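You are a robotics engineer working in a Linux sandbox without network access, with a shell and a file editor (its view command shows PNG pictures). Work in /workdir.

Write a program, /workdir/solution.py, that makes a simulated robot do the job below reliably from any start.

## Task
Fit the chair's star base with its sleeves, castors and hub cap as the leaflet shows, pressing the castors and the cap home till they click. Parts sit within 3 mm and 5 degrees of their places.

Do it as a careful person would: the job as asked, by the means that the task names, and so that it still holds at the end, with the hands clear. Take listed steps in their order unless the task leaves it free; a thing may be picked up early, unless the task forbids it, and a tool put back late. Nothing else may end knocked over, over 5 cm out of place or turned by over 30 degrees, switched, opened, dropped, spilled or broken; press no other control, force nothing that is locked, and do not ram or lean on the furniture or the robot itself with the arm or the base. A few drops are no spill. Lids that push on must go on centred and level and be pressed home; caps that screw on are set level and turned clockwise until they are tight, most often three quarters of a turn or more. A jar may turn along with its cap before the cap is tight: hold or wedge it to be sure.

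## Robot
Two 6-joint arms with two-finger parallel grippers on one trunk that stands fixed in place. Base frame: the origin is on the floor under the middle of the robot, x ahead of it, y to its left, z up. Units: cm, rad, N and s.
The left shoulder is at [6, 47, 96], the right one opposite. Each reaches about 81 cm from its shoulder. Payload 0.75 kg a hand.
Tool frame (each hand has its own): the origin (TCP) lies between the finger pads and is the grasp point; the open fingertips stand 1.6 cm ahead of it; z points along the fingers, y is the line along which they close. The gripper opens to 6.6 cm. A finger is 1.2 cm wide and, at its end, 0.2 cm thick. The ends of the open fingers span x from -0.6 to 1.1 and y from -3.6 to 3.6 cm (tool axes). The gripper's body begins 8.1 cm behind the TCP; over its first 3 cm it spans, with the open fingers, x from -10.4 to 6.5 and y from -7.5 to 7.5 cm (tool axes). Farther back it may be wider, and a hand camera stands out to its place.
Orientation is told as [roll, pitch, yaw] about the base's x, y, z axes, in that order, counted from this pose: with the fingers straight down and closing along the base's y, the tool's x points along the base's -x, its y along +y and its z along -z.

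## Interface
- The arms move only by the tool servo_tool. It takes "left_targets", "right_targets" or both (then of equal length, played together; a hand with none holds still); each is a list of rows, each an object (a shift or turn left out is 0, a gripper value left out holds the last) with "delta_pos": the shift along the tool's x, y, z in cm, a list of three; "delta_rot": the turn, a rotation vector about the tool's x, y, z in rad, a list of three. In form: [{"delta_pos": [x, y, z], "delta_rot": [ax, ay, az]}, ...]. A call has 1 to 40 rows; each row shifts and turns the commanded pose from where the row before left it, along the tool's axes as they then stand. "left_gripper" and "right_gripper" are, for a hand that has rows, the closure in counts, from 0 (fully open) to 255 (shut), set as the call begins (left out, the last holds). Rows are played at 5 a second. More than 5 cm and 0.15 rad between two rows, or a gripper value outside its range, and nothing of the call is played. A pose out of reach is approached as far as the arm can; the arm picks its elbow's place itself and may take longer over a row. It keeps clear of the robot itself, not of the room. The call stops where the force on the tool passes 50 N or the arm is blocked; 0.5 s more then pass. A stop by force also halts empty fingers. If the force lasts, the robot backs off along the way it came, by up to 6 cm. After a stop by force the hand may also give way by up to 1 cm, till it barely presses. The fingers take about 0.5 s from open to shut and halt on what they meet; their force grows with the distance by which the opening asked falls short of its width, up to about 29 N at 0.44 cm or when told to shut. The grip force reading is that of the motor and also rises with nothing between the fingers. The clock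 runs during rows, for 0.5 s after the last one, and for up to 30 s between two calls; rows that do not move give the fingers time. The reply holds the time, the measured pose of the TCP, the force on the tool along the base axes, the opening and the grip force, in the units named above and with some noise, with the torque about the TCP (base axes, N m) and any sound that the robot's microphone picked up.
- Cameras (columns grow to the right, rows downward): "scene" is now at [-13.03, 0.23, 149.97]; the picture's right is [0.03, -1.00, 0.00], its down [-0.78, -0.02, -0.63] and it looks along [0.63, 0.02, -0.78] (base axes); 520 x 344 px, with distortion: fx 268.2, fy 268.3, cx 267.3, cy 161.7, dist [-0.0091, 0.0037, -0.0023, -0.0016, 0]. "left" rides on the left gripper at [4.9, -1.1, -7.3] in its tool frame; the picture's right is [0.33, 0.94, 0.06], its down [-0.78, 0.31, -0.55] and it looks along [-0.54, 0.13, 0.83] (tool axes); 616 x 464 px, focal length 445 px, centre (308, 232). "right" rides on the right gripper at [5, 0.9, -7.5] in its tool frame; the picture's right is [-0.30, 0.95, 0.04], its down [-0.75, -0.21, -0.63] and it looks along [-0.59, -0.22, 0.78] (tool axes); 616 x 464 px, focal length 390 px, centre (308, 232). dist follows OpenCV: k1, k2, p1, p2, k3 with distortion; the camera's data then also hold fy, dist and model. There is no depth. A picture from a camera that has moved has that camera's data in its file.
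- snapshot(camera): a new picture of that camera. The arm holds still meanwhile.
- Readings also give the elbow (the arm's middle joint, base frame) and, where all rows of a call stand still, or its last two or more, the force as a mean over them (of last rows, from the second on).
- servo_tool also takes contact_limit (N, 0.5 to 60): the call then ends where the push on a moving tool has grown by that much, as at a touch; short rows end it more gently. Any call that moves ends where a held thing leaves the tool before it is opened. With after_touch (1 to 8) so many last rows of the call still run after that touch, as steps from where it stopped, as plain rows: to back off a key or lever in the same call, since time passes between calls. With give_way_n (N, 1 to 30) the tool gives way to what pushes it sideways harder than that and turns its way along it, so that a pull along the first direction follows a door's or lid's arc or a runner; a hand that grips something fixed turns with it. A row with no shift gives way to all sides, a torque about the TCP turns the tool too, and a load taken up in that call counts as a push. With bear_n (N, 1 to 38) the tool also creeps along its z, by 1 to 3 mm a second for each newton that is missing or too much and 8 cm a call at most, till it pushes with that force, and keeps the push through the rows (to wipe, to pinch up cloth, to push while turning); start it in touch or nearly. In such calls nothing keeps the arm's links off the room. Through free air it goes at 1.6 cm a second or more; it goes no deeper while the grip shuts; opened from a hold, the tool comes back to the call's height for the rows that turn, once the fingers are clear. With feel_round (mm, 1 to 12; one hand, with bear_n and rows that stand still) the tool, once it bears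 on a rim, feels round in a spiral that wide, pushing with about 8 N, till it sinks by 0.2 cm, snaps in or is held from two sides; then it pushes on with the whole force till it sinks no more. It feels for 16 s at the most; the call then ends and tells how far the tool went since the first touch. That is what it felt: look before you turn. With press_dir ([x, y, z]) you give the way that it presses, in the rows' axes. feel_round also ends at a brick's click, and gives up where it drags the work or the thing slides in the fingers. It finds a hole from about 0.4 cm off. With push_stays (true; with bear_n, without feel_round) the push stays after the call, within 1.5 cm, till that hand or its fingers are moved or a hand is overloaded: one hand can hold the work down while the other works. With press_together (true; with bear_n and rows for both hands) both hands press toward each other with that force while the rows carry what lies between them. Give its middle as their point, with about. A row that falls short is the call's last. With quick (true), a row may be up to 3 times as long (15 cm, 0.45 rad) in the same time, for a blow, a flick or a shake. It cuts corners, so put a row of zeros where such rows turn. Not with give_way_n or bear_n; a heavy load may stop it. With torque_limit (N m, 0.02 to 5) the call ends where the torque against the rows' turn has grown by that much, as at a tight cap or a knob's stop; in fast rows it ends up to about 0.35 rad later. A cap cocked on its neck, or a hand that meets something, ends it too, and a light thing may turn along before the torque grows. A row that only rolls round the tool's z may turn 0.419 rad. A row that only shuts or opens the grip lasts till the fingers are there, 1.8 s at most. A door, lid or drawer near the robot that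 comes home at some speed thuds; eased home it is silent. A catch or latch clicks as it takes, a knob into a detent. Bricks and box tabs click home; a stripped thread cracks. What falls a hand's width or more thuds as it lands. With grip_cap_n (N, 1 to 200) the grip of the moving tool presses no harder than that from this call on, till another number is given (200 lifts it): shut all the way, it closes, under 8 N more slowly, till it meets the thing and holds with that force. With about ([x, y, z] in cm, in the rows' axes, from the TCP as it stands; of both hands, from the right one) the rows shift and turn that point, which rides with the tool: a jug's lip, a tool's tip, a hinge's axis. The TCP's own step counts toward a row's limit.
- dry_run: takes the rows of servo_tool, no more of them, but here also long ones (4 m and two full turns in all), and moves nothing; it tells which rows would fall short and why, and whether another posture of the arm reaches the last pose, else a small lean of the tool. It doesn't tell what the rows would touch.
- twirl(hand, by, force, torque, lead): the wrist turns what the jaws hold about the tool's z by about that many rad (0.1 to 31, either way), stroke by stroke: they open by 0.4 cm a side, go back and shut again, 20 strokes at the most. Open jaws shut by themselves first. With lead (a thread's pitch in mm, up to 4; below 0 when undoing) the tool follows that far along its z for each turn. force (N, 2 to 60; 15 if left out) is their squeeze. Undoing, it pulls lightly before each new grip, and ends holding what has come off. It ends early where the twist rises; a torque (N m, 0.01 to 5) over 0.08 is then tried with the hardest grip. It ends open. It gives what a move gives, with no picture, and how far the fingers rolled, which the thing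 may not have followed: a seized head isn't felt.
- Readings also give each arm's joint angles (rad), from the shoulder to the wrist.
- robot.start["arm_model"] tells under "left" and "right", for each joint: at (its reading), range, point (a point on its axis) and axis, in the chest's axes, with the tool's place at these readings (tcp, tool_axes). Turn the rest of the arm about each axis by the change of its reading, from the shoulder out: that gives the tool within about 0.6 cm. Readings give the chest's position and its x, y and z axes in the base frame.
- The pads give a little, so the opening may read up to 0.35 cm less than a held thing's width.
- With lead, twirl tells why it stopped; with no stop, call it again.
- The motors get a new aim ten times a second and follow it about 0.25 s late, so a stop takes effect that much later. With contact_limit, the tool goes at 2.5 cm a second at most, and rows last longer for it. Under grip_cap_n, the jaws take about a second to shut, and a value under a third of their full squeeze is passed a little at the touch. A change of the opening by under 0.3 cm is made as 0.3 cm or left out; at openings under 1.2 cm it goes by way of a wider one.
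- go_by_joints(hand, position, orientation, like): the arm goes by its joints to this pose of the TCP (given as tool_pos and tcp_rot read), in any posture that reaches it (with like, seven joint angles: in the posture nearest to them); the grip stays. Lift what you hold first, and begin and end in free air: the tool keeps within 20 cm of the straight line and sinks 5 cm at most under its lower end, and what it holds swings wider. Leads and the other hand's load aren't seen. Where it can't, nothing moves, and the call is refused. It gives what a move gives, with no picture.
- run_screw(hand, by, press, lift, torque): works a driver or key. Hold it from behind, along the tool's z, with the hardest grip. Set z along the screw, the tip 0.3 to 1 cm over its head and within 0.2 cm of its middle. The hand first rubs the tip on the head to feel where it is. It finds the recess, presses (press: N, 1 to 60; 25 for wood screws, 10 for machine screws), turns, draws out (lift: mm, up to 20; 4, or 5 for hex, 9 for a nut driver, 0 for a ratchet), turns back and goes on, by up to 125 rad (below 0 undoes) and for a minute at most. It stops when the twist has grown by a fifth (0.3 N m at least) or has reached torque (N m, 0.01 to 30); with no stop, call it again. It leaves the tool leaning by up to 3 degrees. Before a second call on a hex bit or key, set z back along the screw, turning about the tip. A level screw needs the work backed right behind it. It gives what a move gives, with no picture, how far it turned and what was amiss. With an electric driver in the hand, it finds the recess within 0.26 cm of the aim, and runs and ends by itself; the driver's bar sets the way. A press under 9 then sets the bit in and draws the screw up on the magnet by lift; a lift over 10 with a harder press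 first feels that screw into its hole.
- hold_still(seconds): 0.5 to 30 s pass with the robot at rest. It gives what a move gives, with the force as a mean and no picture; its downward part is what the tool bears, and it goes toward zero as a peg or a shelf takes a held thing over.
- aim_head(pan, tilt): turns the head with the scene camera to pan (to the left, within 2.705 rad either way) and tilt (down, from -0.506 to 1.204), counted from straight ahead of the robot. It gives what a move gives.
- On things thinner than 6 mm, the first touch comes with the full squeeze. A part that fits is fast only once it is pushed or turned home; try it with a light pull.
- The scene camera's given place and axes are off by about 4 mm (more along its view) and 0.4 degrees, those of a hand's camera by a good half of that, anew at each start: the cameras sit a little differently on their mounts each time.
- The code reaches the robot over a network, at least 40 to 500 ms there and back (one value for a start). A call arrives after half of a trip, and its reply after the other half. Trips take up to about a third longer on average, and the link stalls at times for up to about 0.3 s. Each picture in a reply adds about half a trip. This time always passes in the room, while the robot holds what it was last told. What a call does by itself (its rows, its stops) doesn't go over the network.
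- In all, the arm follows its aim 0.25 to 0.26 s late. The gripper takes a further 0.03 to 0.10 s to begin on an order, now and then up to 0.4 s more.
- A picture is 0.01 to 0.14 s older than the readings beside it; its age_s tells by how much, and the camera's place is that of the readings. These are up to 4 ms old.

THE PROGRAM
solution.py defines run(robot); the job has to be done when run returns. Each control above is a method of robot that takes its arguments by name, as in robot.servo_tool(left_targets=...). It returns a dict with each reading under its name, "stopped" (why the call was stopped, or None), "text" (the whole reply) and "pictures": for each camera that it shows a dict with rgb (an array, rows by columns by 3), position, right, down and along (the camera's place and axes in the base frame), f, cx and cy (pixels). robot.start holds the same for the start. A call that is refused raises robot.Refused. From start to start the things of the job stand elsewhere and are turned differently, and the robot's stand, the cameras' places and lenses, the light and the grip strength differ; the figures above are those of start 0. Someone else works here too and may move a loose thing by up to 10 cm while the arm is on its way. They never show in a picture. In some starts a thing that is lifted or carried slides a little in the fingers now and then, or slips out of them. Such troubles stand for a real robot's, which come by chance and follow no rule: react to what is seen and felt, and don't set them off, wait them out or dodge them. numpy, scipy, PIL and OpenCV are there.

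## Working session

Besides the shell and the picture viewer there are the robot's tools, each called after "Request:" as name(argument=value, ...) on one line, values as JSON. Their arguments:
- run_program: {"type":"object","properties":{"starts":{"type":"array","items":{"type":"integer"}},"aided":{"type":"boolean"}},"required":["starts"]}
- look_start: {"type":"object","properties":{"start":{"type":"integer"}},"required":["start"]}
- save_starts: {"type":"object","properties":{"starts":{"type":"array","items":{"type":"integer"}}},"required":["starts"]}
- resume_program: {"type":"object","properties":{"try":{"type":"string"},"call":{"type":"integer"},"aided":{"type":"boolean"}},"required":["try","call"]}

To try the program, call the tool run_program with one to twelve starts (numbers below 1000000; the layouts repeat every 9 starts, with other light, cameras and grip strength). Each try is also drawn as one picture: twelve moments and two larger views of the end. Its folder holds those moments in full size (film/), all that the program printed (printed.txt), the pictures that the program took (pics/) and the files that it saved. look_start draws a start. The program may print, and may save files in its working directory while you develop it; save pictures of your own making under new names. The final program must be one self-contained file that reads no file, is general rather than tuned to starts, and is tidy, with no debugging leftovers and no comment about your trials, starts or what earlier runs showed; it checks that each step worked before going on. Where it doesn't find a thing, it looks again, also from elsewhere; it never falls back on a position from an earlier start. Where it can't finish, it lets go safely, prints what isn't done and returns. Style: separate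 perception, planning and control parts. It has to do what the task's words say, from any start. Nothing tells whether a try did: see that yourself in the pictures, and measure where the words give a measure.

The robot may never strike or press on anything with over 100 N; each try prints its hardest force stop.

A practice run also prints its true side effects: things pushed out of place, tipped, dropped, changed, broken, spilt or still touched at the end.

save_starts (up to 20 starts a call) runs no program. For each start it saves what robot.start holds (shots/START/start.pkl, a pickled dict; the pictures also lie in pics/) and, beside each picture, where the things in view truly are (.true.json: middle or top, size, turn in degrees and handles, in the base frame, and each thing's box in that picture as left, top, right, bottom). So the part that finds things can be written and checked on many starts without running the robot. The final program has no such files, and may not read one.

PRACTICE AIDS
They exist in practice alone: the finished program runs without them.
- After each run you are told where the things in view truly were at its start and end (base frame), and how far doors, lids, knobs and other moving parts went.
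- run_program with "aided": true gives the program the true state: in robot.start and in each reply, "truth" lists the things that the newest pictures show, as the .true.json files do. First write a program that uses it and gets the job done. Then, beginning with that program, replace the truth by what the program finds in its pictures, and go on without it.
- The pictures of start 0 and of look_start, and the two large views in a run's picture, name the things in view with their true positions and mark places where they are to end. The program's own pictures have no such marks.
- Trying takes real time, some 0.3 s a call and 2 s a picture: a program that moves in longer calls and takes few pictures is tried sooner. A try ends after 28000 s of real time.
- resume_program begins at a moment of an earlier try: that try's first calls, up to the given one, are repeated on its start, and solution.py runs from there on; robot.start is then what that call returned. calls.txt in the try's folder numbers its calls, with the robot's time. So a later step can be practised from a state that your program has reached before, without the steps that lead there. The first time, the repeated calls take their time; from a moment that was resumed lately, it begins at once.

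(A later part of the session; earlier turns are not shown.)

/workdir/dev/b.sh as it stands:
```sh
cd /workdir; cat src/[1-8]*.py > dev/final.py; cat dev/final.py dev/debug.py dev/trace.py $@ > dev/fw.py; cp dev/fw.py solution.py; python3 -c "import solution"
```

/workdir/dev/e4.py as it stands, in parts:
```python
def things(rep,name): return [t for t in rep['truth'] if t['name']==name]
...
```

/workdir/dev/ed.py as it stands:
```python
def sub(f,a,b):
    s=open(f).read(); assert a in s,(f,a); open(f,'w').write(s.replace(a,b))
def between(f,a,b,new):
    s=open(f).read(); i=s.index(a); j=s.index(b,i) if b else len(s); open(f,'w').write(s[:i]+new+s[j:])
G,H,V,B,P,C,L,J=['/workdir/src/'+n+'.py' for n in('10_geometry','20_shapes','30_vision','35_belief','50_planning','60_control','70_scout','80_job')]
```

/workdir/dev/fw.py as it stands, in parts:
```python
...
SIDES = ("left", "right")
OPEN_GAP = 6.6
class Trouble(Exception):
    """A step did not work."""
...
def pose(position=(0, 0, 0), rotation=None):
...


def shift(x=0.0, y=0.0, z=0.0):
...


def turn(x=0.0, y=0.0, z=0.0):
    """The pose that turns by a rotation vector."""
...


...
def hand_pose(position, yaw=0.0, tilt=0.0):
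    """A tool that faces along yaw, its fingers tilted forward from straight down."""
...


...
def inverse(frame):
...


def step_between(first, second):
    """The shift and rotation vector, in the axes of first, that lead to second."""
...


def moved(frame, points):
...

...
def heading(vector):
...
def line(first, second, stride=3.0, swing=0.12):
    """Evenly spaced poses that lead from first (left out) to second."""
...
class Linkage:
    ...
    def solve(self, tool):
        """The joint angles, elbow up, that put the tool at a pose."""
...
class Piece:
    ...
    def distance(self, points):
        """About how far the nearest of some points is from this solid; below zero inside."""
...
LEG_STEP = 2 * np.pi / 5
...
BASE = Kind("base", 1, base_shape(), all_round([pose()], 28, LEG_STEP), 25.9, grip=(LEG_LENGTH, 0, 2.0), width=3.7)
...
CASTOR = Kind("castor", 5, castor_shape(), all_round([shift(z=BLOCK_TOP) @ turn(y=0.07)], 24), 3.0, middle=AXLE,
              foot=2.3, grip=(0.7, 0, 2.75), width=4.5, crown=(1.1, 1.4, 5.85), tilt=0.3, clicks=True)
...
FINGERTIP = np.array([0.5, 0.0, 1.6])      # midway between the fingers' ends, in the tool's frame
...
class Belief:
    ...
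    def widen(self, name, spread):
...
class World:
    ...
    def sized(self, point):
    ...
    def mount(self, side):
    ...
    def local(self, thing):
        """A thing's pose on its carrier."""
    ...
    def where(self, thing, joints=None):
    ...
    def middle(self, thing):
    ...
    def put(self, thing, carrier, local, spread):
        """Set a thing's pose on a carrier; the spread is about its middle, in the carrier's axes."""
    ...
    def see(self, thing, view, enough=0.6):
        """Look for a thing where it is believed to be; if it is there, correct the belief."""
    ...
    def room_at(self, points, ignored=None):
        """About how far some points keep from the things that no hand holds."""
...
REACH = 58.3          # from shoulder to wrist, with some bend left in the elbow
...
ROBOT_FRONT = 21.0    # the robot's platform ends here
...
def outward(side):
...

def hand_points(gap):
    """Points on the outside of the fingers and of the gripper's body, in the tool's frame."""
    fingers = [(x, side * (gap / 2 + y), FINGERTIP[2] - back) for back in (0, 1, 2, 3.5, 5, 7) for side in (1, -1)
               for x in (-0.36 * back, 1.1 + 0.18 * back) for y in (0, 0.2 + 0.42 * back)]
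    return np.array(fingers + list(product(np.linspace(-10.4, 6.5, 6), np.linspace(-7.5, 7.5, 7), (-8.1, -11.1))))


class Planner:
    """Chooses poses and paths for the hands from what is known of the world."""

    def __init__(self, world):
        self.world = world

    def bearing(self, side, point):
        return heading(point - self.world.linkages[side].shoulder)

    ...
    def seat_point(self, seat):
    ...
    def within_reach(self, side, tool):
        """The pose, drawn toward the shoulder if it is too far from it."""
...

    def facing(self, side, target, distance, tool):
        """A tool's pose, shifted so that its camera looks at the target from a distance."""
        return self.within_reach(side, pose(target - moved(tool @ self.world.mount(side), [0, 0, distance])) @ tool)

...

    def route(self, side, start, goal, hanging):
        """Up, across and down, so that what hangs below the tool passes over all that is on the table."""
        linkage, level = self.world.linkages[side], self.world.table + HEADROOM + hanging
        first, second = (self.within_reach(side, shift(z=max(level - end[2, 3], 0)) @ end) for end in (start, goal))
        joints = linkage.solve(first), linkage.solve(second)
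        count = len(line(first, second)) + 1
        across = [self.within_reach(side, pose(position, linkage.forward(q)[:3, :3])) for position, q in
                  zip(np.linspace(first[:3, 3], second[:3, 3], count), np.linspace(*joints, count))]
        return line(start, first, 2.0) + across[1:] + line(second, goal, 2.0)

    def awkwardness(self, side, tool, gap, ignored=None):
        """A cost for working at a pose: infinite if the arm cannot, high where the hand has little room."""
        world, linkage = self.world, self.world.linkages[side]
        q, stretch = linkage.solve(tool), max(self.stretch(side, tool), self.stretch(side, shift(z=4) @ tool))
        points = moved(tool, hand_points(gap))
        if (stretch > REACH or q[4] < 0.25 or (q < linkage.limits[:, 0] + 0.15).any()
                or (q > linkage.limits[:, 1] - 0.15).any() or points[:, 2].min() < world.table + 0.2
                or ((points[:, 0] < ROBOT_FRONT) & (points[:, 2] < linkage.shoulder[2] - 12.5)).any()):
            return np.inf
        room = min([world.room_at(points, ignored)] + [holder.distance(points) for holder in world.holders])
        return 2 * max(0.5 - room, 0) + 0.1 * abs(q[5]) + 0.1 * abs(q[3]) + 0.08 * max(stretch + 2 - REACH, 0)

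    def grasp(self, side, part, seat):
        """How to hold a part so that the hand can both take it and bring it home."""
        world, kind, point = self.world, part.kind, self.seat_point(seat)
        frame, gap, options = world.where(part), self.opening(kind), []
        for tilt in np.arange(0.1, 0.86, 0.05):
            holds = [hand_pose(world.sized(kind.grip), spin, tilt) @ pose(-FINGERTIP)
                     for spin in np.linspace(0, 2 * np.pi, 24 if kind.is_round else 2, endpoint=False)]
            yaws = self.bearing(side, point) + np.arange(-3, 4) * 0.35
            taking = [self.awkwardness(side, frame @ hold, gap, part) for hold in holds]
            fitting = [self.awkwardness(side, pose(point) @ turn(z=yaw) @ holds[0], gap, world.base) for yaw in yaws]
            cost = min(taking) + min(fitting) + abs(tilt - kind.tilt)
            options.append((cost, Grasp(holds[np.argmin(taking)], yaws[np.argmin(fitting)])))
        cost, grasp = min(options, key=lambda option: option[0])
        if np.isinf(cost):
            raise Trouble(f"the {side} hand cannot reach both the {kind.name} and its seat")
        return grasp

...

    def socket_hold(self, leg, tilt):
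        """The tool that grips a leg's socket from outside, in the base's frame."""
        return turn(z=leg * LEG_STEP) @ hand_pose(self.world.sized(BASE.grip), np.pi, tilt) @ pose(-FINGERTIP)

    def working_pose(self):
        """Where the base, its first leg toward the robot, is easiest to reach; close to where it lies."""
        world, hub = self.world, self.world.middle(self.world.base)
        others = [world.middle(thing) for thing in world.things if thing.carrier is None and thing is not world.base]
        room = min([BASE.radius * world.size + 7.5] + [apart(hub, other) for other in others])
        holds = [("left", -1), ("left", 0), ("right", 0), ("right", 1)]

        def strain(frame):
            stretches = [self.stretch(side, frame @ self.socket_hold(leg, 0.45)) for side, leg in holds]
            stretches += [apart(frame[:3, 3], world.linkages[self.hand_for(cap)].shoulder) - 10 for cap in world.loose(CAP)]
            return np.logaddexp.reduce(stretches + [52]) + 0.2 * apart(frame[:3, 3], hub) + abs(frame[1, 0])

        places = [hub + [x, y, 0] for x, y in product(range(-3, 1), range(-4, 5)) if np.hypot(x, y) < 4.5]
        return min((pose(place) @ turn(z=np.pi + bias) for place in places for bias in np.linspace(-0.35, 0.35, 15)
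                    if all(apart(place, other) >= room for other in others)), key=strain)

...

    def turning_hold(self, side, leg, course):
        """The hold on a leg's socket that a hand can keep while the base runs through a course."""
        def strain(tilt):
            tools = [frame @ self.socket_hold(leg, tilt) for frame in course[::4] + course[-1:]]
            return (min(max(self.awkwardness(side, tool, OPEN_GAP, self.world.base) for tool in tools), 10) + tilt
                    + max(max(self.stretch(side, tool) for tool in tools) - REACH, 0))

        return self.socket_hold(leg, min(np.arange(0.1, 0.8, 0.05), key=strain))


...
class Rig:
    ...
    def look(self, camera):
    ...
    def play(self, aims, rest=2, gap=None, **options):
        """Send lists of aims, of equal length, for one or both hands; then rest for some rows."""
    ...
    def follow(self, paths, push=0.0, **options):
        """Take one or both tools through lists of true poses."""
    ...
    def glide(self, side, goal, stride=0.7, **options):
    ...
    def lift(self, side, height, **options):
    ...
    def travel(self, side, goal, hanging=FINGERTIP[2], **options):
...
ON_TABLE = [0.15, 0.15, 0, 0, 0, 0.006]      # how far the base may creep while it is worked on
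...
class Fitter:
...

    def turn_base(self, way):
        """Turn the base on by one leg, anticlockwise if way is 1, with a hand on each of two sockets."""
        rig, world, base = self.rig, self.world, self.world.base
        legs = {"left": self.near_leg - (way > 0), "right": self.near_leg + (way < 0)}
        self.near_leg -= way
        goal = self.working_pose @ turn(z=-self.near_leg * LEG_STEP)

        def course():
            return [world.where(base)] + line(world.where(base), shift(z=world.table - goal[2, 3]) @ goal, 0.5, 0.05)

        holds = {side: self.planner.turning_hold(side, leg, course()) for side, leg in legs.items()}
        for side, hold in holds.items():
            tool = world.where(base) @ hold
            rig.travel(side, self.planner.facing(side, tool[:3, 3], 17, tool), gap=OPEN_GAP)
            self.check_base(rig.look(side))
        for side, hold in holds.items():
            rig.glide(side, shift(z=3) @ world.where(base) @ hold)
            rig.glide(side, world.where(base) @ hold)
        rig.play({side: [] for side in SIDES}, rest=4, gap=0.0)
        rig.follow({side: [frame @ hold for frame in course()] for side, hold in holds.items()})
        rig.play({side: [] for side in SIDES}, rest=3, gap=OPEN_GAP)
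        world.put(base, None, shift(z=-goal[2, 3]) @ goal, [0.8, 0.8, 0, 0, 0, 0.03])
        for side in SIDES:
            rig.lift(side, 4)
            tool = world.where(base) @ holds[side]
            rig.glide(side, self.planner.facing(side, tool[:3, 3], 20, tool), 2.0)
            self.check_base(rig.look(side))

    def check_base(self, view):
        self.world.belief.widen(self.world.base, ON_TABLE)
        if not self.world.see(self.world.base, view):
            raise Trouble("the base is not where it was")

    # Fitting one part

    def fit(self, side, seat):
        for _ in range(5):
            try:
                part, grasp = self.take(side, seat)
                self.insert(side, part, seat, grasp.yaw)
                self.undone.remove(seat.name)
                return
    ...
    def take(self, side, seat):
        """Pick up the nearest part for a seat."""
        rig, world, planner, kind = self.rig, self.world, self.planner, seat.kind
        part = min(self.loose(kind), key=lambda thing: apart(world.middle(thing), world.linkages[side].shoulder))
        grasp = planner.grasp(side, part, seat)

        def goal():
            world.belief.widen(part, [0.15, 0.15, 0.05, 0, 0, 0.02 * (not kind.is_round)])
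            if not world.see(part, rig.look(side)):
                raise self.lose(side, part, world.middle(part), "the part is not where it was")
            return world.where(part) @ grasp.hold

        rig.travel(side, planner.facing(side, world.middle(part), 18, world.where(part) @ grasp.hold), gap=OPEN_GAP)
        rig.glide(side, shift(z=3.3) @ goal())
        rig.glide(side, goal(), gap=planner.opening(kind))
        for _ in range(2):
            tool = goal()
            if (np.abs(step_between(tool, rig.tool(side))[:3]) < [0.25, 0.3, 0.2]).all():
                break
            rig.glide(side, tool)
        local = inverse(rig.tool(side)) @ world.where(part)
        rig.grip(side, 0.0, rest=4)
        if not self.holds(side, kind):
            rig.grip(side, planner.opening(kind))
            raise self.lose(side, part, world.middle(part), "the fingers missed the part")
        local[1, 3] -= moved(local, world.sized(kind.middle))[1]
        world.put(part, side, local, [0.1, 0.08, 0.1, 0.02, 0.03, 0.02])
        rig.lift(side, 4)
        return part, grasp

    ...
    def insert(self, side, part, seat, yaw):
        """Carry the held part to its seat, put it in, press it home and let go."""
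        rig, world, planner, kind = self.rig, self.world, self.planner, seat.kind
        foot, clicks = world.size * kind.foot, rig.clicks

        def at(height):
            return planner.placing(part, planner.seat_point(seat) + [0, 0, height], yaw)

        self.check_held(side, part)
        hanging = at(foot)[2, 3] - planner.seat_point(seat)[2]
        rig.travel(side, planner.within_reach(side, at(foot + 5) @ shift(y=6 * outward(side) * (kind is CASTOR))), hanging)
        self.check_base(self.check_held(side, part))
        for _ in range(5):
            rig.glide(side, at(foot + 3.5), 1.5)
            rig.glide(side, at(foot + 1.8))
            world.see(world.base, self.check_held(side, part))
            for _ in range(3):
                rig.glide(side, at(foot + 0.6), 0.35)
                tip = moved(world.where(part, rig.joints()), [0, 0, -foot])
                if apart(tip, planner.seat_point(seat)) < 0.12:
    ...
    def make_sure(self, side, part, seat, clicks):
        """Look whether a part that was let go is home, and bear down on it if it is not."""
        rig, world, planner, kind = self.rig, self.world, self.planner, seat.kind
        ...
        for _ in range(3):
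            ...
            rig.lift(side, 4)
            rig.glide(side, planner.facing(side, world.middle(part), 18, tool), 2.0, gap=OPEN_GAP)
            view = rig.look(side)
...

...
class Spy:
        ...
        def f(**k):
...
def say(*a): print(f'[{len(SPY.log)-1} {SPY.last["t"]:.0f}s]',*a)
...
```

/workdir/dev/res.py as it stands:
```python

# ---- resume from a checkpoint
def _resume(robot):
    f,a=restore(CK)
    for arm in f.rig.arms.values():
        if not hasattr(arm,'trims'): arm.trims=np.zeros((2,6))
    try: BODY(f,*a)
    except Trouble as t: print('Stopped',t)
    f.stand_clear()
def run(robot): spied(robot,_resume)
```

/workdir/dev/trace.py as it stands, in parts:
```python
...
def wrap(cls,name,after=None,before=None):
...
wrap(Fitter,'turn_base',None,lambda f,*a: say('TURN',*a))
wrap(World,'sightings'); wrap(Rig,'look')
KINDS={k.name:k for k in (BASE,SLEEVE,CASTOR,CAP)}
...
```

View /workdir/tmp/m1.png

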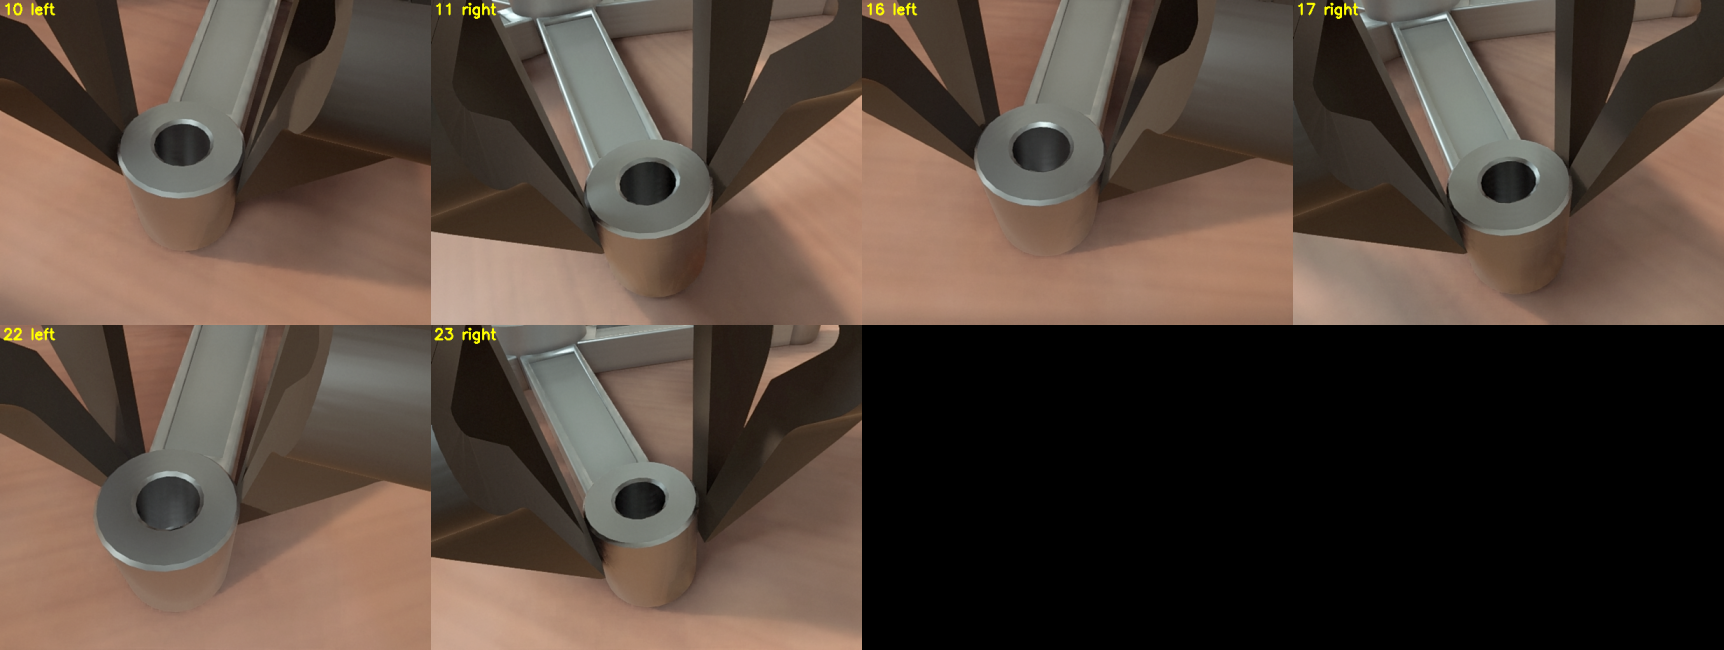

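```bash
cd /workdir && for s in 101 107; do grep -E "push (6|14|22|30|38)|snap|HEIGHT [2-9]|HOME castor| NO " runs/014_start$s/printed.txt | cut -c1-140 | head -34; done; python3 dev/sh.py '014_start99' 2 0.8 59 99; cp tmp/m1.png tmp/a.png;  python3 dev/sh.py '014_start106' 2 0.8 210 220; python3 -c "
import cv2,numpy as np
cv2.imwrite('tmp/m1.png',np.hstack([cv2.imread('tmp/a.png'),cv2.imread('tmp/m1.png')]))"
```

```text
[25 46s]    see castor table left NO 0.54 263 step [-0.08 -0.25 -0.67] [0.5 0.2 5.9] at [30.07 39.8  77.93] yaw 90.0 
[25 46s]    see castor table left NO 0.41 174 step [ 0.08 -0.25 -0.09] [-0.3  0.1  5.1] at [51.09 41.94 77.93] yaw 105.0 
[25 46s]    see castor table left NO 0.53 197 step [-0.06 -0.18 -0.04] [-0.5 -0.1  4.9] at [44.55 44.45 77.93] yaw -90.0 
[25 46s]    see castor table left NO 0.46 219 step [ 0.24 -0.24 -0.32] [-0.5 -0.1  3.1] at [36.03 39.83 77.93] yaw 75.0 
[25 46s]    see castor table left NO 0.5 166 step [-0.01  0.1   0.44] [ 0.  0. -1.] at [47.54 38.61 77.93] yaw -165.0 
[25 46s]    see castor table left NO 0.51 211 step [-1.04 -0.55  0.19] [-0.4  0.2  9.1] at [40.3  42.69 77.93] yaw -75.0 
[25 46s]    see castor table left NO 0.49 168 step [ 0.37 -0.3   0.12] [-0.5 -0.   4.3] at [42.55 45.45 77.93] yaw 180.0 
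[25 46s]    see castor table left NO 0.41 155 step [-0.07 -0.15 -0.22] [ 0.1 -0.   0.8] at [35.23 38.63 77.93] yaw 180.0 
[27 53s]    see castor table left NO 0.57 204 step [ 0.34 -0.02  0.41] [-0.4 -0.3  7.1] at [47.88 42.98 77.93] yaw 0.0 
[27 53s]    see castor table left NO 0.56 181 step [ 0.15  0.06 -0.69] [-0.3  0.   0.9] at [42.7  42.44 77.93] yaw 0.0 
[27 53s]    see castor table left NO 0.49 181 step [ 0.22 -0.   -0.74] [-0.1  0.1 -5.4] at [49.43 38.03 77.93] yaw 15.0 
[27 53s]    see castor table left NO 0.33 228 step [ 0.   -0.05 -0.03] [-0.1 -0.   0.8] at [49.89 28.91 77.93] yaw 105.0 
[27 53s]    see castor table left NO 0.45 120 step [ 0.22 -0.66  0.3 ] [-0.7 -0.  10.2] at [73.36 33.9  77.93] yaw 0.0 
[27 53s]    see castor table left NO 0.48 146 step [-0.19  0.05 -0.17] [ 0.  -0.1 -1.4] at [81.84 34.34 77.93] yaw 105.0 
[29 59s]    see castor table right NO 0.6 169 step [ 0.05 -0.19 -0.01] [-0.2 -0.   2. ] at [ 44.4  -15.98  77.93] yaw -30.0 
[29 59s]    see castor table right NO 0.57 115 step [ 0.2   0.32 -0.34] [ 0.3 -0.  -4.3] at [ 55.22 -27.83  77.93] yaw 180.0 
[29 59s]    see castor table right NO 0.61 131 step [0.15 1.7  0.4 ] [  0.6  -0.  -10.7] at [ 50.28 -36.44  77.93] yaw 15.0 
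[29 59s]    see castor table right NO 0.6 135 step [-0.68 -1.13  0.03] [ 0.7  0.  -8.7] at [ 43.4  -36.62  77.93] yaw -165.0 
[218 417s]   !! servo_tool  heard: snap
[218 417s]    right 4 to [ 51.7 -14.5  84.5] err [-0.39 -0.16  0.08] rot 0.8 push 6 F [-6. -4. 13.] gap 4.41
[223 424s] HOME castor of leg 5 [-0.05 -0.04  0.07] lean 0.7
[261 499s]   !! servo_tool  heard: snap
[261 499s]    right 4 to [ 51.3 -14.8  84.5] err [-0.34 -0.09  0.05] rot 0.6 push 6 F [-0.  0. 15.] gap 4.41
[266 506s] HOME castor of leg 4 [-0.04  0.04  0.06] lean 0.5
[302 580s]   !! servo_tool  heard: snap
[302 580s]    right 4 to [ 51.4 -14.7  84.4] err [-0.39 -0.14  0.08] rot 0.6 push 6 F [-6. -4. 10.] gap 4.41
[307 587s] HOME castor of leg 3 [-0.05  0.05  0.06] lean 1.6
[346 662s]   !! servo_tool  heard: snap
[346 662s]    right 4 to [ 51.3 -14.9  84.5] err [-0.27 -0.08  0.07] rot 0.4 push 6 F [-1. -1. 17.] gap 4.44
[351 670s] HOME castor of leg 2 [ 0.06 -0.01  0.07] lean 0.6
[371 700s]   !! servo_tool  heard: snap
[371 700s]    right 4 to [30.4  4.5 84.6] err [-0.02 -0.18 -0.06] rot 0.7 push 6 F [ 3.  4. 12.] gap 4.44
[376 708s] HOME castor of leg 1 [0.11 0.02 0.08] lean 0.9
[405 757s]    left 5 to [54.1  7.7 83.3] err [0.11 0.06 0.12] rot 0.3 push 6 F [ 3. -3. 11.] gap 1.14
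[25 48s]    see castor table left NO 0.41 214 step [ 0.15  0.03 -0.16] [ 0.4 -0.  -5.2] at [48.81 45.98 76.23] yaw -105.0 
[25 48s]    see castor table left NO 0.43 228 step [-0.11 -0.13 -0.2 ] [ 1.  -0.1 -8.3] at [45.02 54.86 76.23] yaw 135.0 
[25 48s]    see castor table left NO 0.42 251 step [ 0.08  0.49 -0.44] [ 0.1 -0.  -1.2] at [39.65 46.58 76.23] yaw -90.0 
[25 48s]    see castor table left NO 0.32 228 step [ 0.12 -0.33 -0.37] [ 0.4 -0.  -2.4] at [44.99 44.14 76.23] yaw 120.0 
[25 48s]    see castor table left NO 0.48 255 step [0.21 0.12 1.1 ] [ 0.  -0.  -0.8] at [34.6  44.86 76.23] yaw 180.0 
[25 48s]    see castor table left NO 0.35 260 step [ 0.09 -0.08  0.59] [ 0.4 -0.  -1.6] at [35.81 49.82 76.23] yaw 0.0 
[25 48s]    see castor table left NO 0.26 208 step [-0.38  0.18  0.01] [-0.3 -0.1  4.2] at [53.45 46.71 76.23] yaw -75.0 
[27 56s]    see castor table left NO 0.32 141 step [ 0.14 -0.79  0.47] [-0.8 -0.1 12.2] at [80.63 36.87 76.23] yaw 0.0 
[27 56s]    see castor table left NO 0.39 281 step [ 0.02 -1.28  0.73] [-0.5  0.  -0.7] at [50.96 42.92 76.23] yaw 90.0 
[27 56s]    see castor table left NO 0.25 252 step [-0.   -0.21  0.13] [-0.  -0.   1.8] at [56.23 43.59 76.23] yaw 105.0 
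[27 56s]    see castor table left NO 0.27 294 step [-0.41  0.09  0.41] [ 0.5 -0.  -6.5] at [45.54 49.77 76.23] yaw 0.0 
[27 56s]    see castor table left NO 0.29 297 step [ 0.08  0.09 -0.58] [-0.2  0.   2.6] at [44.81 55.95 76.23] yaw 0.0 
[27 56s]    see castor table left NO 0.57 95 step [-0.54  1.48  0.88] [ 0.5  0.4 -6.2] at [78.49 37.67 76.23] yaw 180.0 
[27 56s]    see castor table left NO 0.3 273 step [0.32 0.12 0.19] [-0.6  0.  -2.1] at [53.41 49.64 76.23] yaw 180.0 
[27 56s]    see castor table left NO 0.5 175 step [ 0.19  0.15 -0.56] [ 0.5 -0.  -2.9] at [46.8  42.92 76.23] yaw 90.0 
[219 422s]    right 4 to [ 51.9 -13.9  83.2] err [-0.32 -0.18  0.11] rot 0.7 push 6 F [-1. -1. 12.] gap 4.53
[220 424s]   !! servo_tool  heard: snap
[220 424s]    right 3 to [ 51.9 -13.9  83.2] err [-0.35 -0.21  0.01] rot 0.7 push 14 F [ 2.  0. 13.] gap 4.53
[225 432s] HOME castor of leg 5 [-0.05 -0.03  0.07] lean 0.8
[263 508s]    right 4 to [ 51.8 -14.2  82.9] err [-0.22 -0.14  0.17] rot 0.6 push 6 F [-4. -3. 11.] gap 4.53
[264 510s]    right 3 to [ 51.8 -14.2  82.9] err [-0.23 -0.18  0.1 ] rot 0.5 push 14 F [ 4.  3. 16.] gap 4.53
[265 511s]   !! servo_tool  heard: snap
[265 511s]    right 3 to [ 51.8 -14.2  82.9] err [-0.32 -0.23  0.05] rot 0.8 push 22 F [ 9.  7. 22.] gap 4.53
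[270 519s] HOME castor of leg 4 [-0.01  0.    0.01] lean 1.2
[308 595s]    right 4 to [ 52.  -14.6  82.8] err [-0.18 -0.11  0.23] rot 0.2 push 6 F [-4. -2. 12.] gap 4.54
[309 597s]    right 3 to [ 52.  -14.6  82.8] err [-0.22 -0.15  0.2 ] rot 0.5 push 14 F [ 0.  0. 15.] gap 4.54
[310 599s]   !! servo_tool  heard: snap
[310 599s]    right 3 to [ 52.  -14.6  82.8] err [-0.32 -0.19  0.08] rot 0.5 push 22 F [ 9.  7. 23.] gap 4.54
[315 606s] HOME castor of leg 3 [-0.02  0.03  0.05] lean 1.1
[353 683s]    right 4 to [ 52.  -14.3  83. ] err [-0.18 -0.11  0.21] rot 0.3 push 6 F [-2. -2. 13.] gap 4.54
[354 684s]    right 3 to [ 52.  -14.3  83. ] err [-0.24 -0.15  0.17] rot 0.8 push 14 F [ 1.  1. 14.] gap 4.54
[355 686s]   !! servo_tool  heard: snap
[355 686s]    right 3 to [ 52.  -14.3  83. ] err [-0.36 -0.25  0.11] rot 0.8 push 22 F [ 9.  7. 22.] gap 4.54
[360 693s] HOME castor of leg 2 [0.04 0.01 0.07] lean 0.9
```

View /workdir/tmp/m1.png

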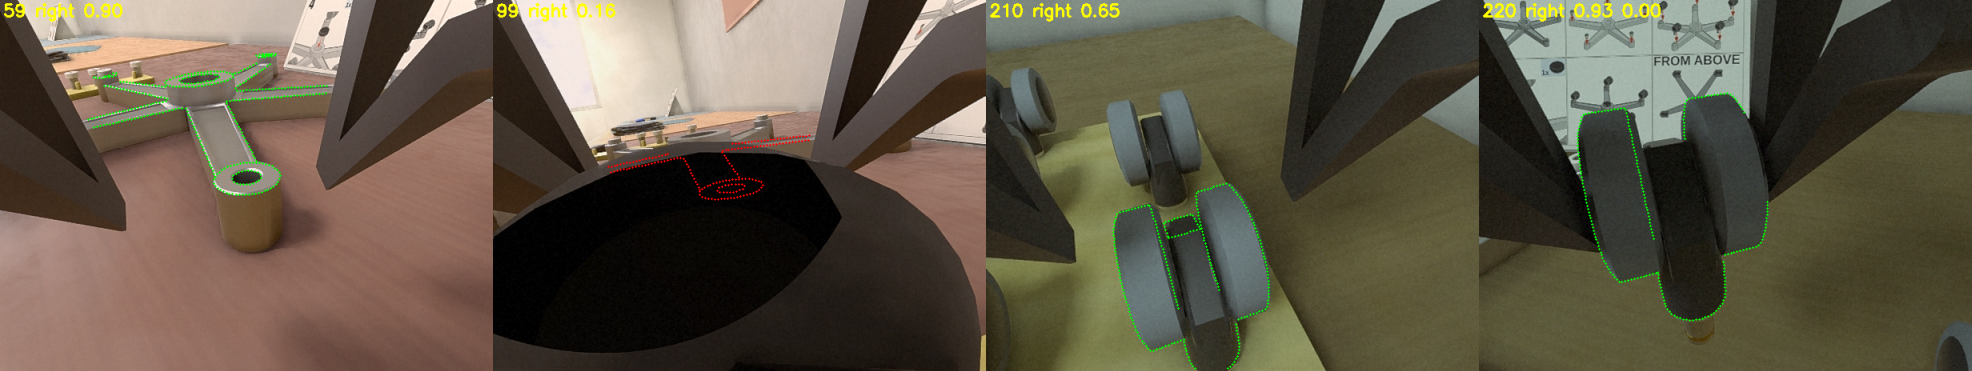

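```bash
cd /workdir && python3 - <<'E'
import sys; sys.path.insert(0,'dev')
from ed import *
between(P,"def hand_points","class Planner",'''def hand_points(gap):
    """Points on the outside of the fingers, the camera and the gripper's body, in the tool's frame."""
    fingers = [(x, side * (gap / 2 + y), FINGERTIP[2] - back) for back in (0, 1, 2, 3.5, 5, 7) for side in (1, -1)
               for x in (-0.36 * back, 1.1 + 0.18 * back) for y in (0, 0.2 + 0.42 * back)]
    camera = product((4.0, 6.5), (-3, 0, 3), (-6.5,))
    body = product(np.linspace(-10.4, 6.5, 6), np.linspace(-7.5, 7.5, 7), (-8.1, -11.1))
    return np.array([*fingers, *camera, *body])


''')
between(P,"    def facing(","    def route(",'''    def room(self, tool, gap=OPEN_GAP, ignored=None):
        """About how far the hand keeps from the table, the robot's platform and the things."""
        world, points = self.world, moved(tool, hand_points(gap))
        platform = np.maximum(points[:, 0] - ROBOT_FRONT, points[:, 2] - world.linkages["left"].shoulder[2] + 12.5)
        return min(points[:, 2].min() - world.table, platform.min(), world.room_at(points, ignored),
                   *(holder.distance(points) for holder in world.holders))

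    def facing(self, side, target, sight, tool):
        """A tool's pose, shifted so that the target lies at a point of its camera's frame."""
        return self.within_reach(side, pose(target - moved(tool @ self.world.mount(side), sight)) @ tool)

    def viewpoint(self, side, target, distance, swing=0.0, tilt=0.0):
        tool = hand_pose(target, self.bearing(side, target) + swing, tilt)
        return self.facing(side, target, (0, 0, distance), tool)

    def stand_off(self, side, target, tool, sight=(0, 0, 18)):
        """A pose from which to look at a target, with a free way between it and the air above a working pose."""
        above, lowest = shift(z=4) @ tool, self.facing(side, target, sight, tool)
        wanted = min(self.room(above), 1.5)
        poses = [self.within_reach(side, shift(z=height) @ lowest) for height in range(12)]
        return next((end for end in poses if min(map(self.room, line(above, end, 2.0))) >= wanted), poses[-1])

''')
between(P,"        world, linkage = self.world, self.world.linkages[side]\n        q, stretch","    def grasp(",'''        linkage, room = self.world.linkages[side], self.room(tool, gap, ignored)
        q, stretch = linkage.solve(tool), max(self.stretch(side, tool), self.stretch(side, shift(z=4) @ tool))
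        leeway = min((q - linkage.limits[:, 0]).min(), (linkage.limits[:, 1] - q).min(), q[4] - 0.1)
        if stretch > REACH or leeway < 0.15:
            return np.inf
        return 2 * max(0.5 - room, 0) + 0.1 * abs(q[5]) + 0.1 * abs(q[3]) + 0.08 * max(stretch + 2 - REACH, 0)

''')
between(P,"    def socket_hold(","    def working_pose",'''    def socket_hold(self, leg, tilt, beyond=0.0):
        """The tool that grips a leg's socket from outside, in the base's frame."""
        point = self.world.sized(BASE.grip) + [beyond, 0, 0]
        return turn(z=leg * LEG_STEP) @ hand_pose(point, np.pi, tilt) @ pose(-FINGERTIP)

''')
sub(P,"product(range(-3, 1), range(-4, 5)) if np.hypot(x, y) < 4.5]","product(range(-4, 1), range(-9, 10))]")
sub(P,"np.linspace(-0.35, 0.35, 15)","np.linspace(-0.3, 0.3, 13)")
between(P,"    def turning_hold(",None,'''    def turning_hold(self, side, leg, way, course):
        """The hold on a leg's socket that a hand can keep while the base runs through a course.

        The drag draws the leading fingers toward the hub and the trailing ones away from it, so each starts out
        a little to the other side.
        """
        def strain(option):
            tilt, hold = option
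            tools = [frame @ hold for frame in course[::2] + course[-1:]]
            return (min(max(self.awkwardness(side, tool, OPEN_GAP, self.world.base) for tool in tools), 10) + tilt
                    + max(max(self.stretch(side, tool) for tool in tools) - REACH, 0))

        beyond = -0.4 * way * outward(side)
        return min(((tilt, self.socket_hold(leg, tilt, beyond)) for tilt in np.arange(0.1, 0.8, 0.05)), key=strain)[1]


''')
between(J,"    def turn_base(","    # Fitting one part",'''    def turn_base(self, way):
        """Turn the base on by one leg, anticlockwise if way is 1, with a hand on each of two sockets."""
        world = self.world
        legs = {"left": self.near_leg - (way > 0), "right": self.near_leg + (way < 0)}
        self.near_leg -= way
        goal = self.working_pose @ turn(z=-self.near_leg * LEG_STEP)
        for _ in range(5):
            self.drag_base(legs, way, goal)
            miss = step_between(goal, world.local(world.base))
            if np.hypot(*miss[:2]) < 1.5 and abs(miss[5]) < 0.06:
                return
        raise Trouble("the base does not turn")

    def drag_base(self, legs, way, goal):
        rig, world, planner, base = self.rig, self.world, self.planner, self.world.base

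        def course():
            return [world.where(base)] + line(world.where(base), shift(z=world.table) @ goal, 1.0, 0.1)

        def stand_off(side):
            tool = world.where(base) @ holds[side]
            return planner.stand_off(side, tool[:3, 3], tool)

        holds = {side: planner.turning_hold(side, leg, way, course()) for side, leg in legs.items()}
        for side in SIDES:
            rig.travel(side, stand_off(side), gap=OPEN_GAP)
            self.check_base(rig.look(side))
        for side in SIDES:
            rig.glide(side, shift(z=3.5) @ world.where(base) @ holds[side])
            rig.glide(side, world.where(base) @ holds[side])
        rig.play({side: [] for side in SIDES}, rest=4, gap=0.0)
        if all(self.holds(side, BASE) for side in SIDES):
            rig.follow({side: [frame @ holds[side] for frame in course()] for side in SIDES}, rest=0)
            side = max(SIDES, key=lambda hand: rig.arms[hand].gap)
            frame = rig.tool(side) @ inverse(holds[side])
            world.put(base, None, shift(*frame[:2, 3]) @ turn(z=heading(frame[:, 0])), [1.2, 1.2, 0, 0, 0, 0.05])
        rig.play({side: [] for side in SIDES}, rest=3, gap=OPEN_GAP)
        for side in SIDES:
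            rig.lift(side, 4)
        for side in SIDES:
            rig.glide(side, stand_off(side), 2.0)
            self.check_base(rig.look(side))

    def check_base(self, view):
        self.world.belief.widen(self.world.base, ON_TABLE)
        if not self.world.see(self.world.base, view):
            raise Trouble("the base is not where it was")

''')
sub(P,"        return min((pose(place) @ turn(z=np.pi + bias) for place","        return shift(z=-world.table) @ min((pose(place) @ turn(z=np.pi + bias) for place")
sub(J,"planner.facing(side, world.middle(part), 18, world.where(part) @ grasp.hold)","planner.stand_off(side, world.middle(part), world.where(part) @ grasp.hold)")
sub(J,"planner.facing(side, world.middle(part), 18, tool)","planner.stand_off(side, world.middle(part), tool)")
sub(J,"        rig.travel(side, planner.within_reach(side, at(foot + 5) @ shift(y=6 * outward(side) * (kind is CASTOR))), hanging)\n",
'''        lookout = planner.facing(side, planner.seat_point(seat), (-4 * outward(side), -8, 19), at(0))
        lookout[2, 3] = max(lookout[2, 3], at(foot + 4)[2, 3])
        rig.travel(side, planner.within_reach(side, lookout if kind is CASTOR else at(foot + 5)), hanging)
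''')
sub('dev/trace.py',"wrap(World,'sightings')","wrap(Fitter,'drag_base',lambda f,r,legs,way,goal: say('MISS',f.world.local(f.world.base)[:2,3]-goal[:2,3],'%.1f'%np.degrees(step_between(goal,f.world.local(f.world.base))[5])))\nwrap(World,'sightings')")
E
cat > tmp/r.py <<'E'
CK='/workdir/runs/014_start103/ck_93.pkl'
def BODY(f,*a):
    f.working_pose[2,3]=0
    f.turn_base(-1); f.turn_base(-1); f.turn_base(1);  f.turn_base(1)
E
bash dev/b.sh dev/res.py tmp/r.py
```

```text
(no output)
```

Request:
resume_program(try="014_start103", call=93, aided=true)

```text
start 103: the program ran to its end; ended at 539 s after 191 calls; force stops 0; side effects: none; picture: runs/016_start103/film.png
truly, at the start (base frame, cm): star base middle [51.3, -3.2, 76.1], turned -85.0 degrees; castor sleeve middle [34.9, 35.9, 76.3], turned -103.0 degrees; castor sleeve middle [39.6, 35.8, 76.3], turned -104.0 degrees; castor sleeve middle [45.1, 35.3, 76.3], turned -106.0 degrees; castor sleeve middle [53.0, 33.7, 76.3], turned -89.0 degrees; castor sleeve middle [58.5, 32.6, 76.3], turned -92.0 degrees; twin castor middle [32.3, -39.9, 78.1], turned -5.0 degrees; twin castor middle [31.6, -49.1, 78.1], turned -5.0 degrees; twin castor middle [41.8, -40.7, 78.1], turned -5.0 degrees; twin castor middle [41.1, -49.9, 78.1], turned -5.0 degrees; twin castor middle [51.4, -41.6, 78.1], turned -5.0 degrees; hub cap middle [52.5, 39.3, 74.7], turned 68.0 degrees
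truly, at the end (base frame, cm): star base middle [50.6, 1.3, 76.1], turned -164.0 degrees; castor sleeve middle [70.6, 12.2, 77.0], turned 177.0 degrees; castor sleeve middle [44.8, 21.6, 77.0], turned -110.0 degrees; castor sleeve middle [45.1, 35.3, 76.3], turned -106.0 degrees; castor sleeve middle [53.0, 33.7, 76.3], turned -89.0 degrees; castor sleeve middle [58.5, 32.6, 76.3], turned -92.0 degrees; twin castor middle [32.3, -39.9, 78.1], turned -5.0 degrees; twin castor middle [31.6, -49.1, 78.1], turned -5.0 degrees; twin castor middle [41.8, -40.7, 78.1], turned -5.0 degrees; twin castor middle [41.1, -49.9, 78.1], turned -5.0 degrees; twin castor middle [51.4, -41.6, 78.1], turned -5.0 degrees; hub cap middle [52.5, 39.3, 74.7], turned 68.0 degrees
ep [-1.32  0.47 -0.  ] [ 0.   0.  -3.7] at [51.83 -1.43 73.83] yaw 104.0 
[169 496s]    right 4 to [ 38.8 -28.7  83.3] err [0.02 0.28 0.04] rot 0.4  F [ 5.  3. -2.] gap 6.6
[170 496s]    see base table right ok 0.92 329 step [-0.07  0.03  0.03] [-0.   0.  -0.1] at [51.8  -1.5  73.84] yaw 103.9 
[170 496s] MISS [ 1.15 -1.33] -4.1
[170 496s] HOLD left tilt 6
[170 496s] HOLD right tilt 6
[171 499s]    left 5 to [24.   0.5 85.1] err [-0.08  0.09 -0.02] rot 0.4  F [-0. -1.  2.] gap 6.6
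[172 499s]    see base table left ok 1.0 295 step [ 0.02 -0.    0.03] [-0.  0. -0.] at [51.78 -1.47 73.84] yaw 103.9 
[173 502s]    right 7 to [ 38.7 -28.7  83.3] err [-0.14  0.02  0.07] rot 0.3  F [2. 0. 2.] gap 6.6
[174 502s]    see base table right ok 0.91 325 step [-0.06 -0.02 -0.  ] [ 0.  0. -0.] at [51.82 -1.51 73.84] yaw 103.9 
[175 505s]    left 10 to [29.2  0.1 80.9] err [ 0.04 -0.12  0.06] rot 0.1  F [-3.  7.  1.] gap 6.6
[176 507s]    left 6 to [29.2  0.1 77.4] err [ 0.18 -0.12  0.15] rot 0.3  F [ 1. -2.  2.] gap 6.6
[177 510s]    right 11 to [ 43.  -23.2  80.9] err [-0.08 -0.06 -0.22] rot 0.2  F [-5. -4.  1.] gap 6.6
[178 512s]    right 5 to [ 43.  -23.2  77.4] err [ 0.07  0.06 -0.07] rot 0.2  F [1. 0. 2.] gap 6.6
[180 515s]    left 3 to [28.  -0.2 77.4] err [0.91 0.06 0.11] rot 0.7  F [ 9. -8. -0.] gap 3.46
[180 515s]    right 3 to [ 43.4 -22.5  77.4] err [ 0.04 -0.3  -0.05] rot 1.3  F [-6. -7.  2.] gap 3.44
[182 520s]    left 6 to [28.9 -0.1 81.5] err [0.02 0.   0.03] rot 0.3  F [-1.  1. -3.] gap 6.56
[183 522s]    right 6 to [ 43.5 -22.8  81.4] err [0.04 0.15 0.05] rot 0.1  F [-1. -1. -3.] gap 6.6
[184 524s]    left 4 to [23.7 -0.1 85.1] err [ 0.1  -0.05  0.19] rot 0.2  F [ 3. -7. -2.] gap 6.56
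[185 524s]    see base table left ok 0.99 306 step [-0.72  0.4   0.  ] [-0.   0.  -2.2] at [51.45 -0.88 73.84] yaw 105.8 
[186 526s]    right 4 to [ 39.3 -28.6  83.3] err [0.05 0.19 0.03] rot 0.4  F [ 5.  3. -1.] gap 6.6
[187 526s]    see base table right ok 0.9 329 step [-0.02 -0.05  0.02] [-0.   0.  -0.1] at [51.49 -0.87 73.84] yaw 105.8 
[187 526s] MISS [ 0.83 -0.7 ] -2.2
[188 528s]    left 5 to [23.8 -0.1 88.2] err [-0.08  0.07  0.03] rot 0.1  F [ 0.  1. -3.] gap 6.56
[189 533s]    left 17 to [ 28.   42.  101.8] err [ 0.18 -0.06 -0.18] rot 0.1  F [ 1. -1. -3.] gap 6.56
[190 535s]    right 5 to [ 39.4 -28.4  86.4] err [ 0.01  0.01 -0.03] rot 0.4  F [-0. -1. -4.] gap 6.6
[191 538s]    right 14 to [ 28.  -42.  101.8] err [-0.24  0.05 -0.15] rot 0.3  F [ 1.  1. -2.] gap 6.6
```

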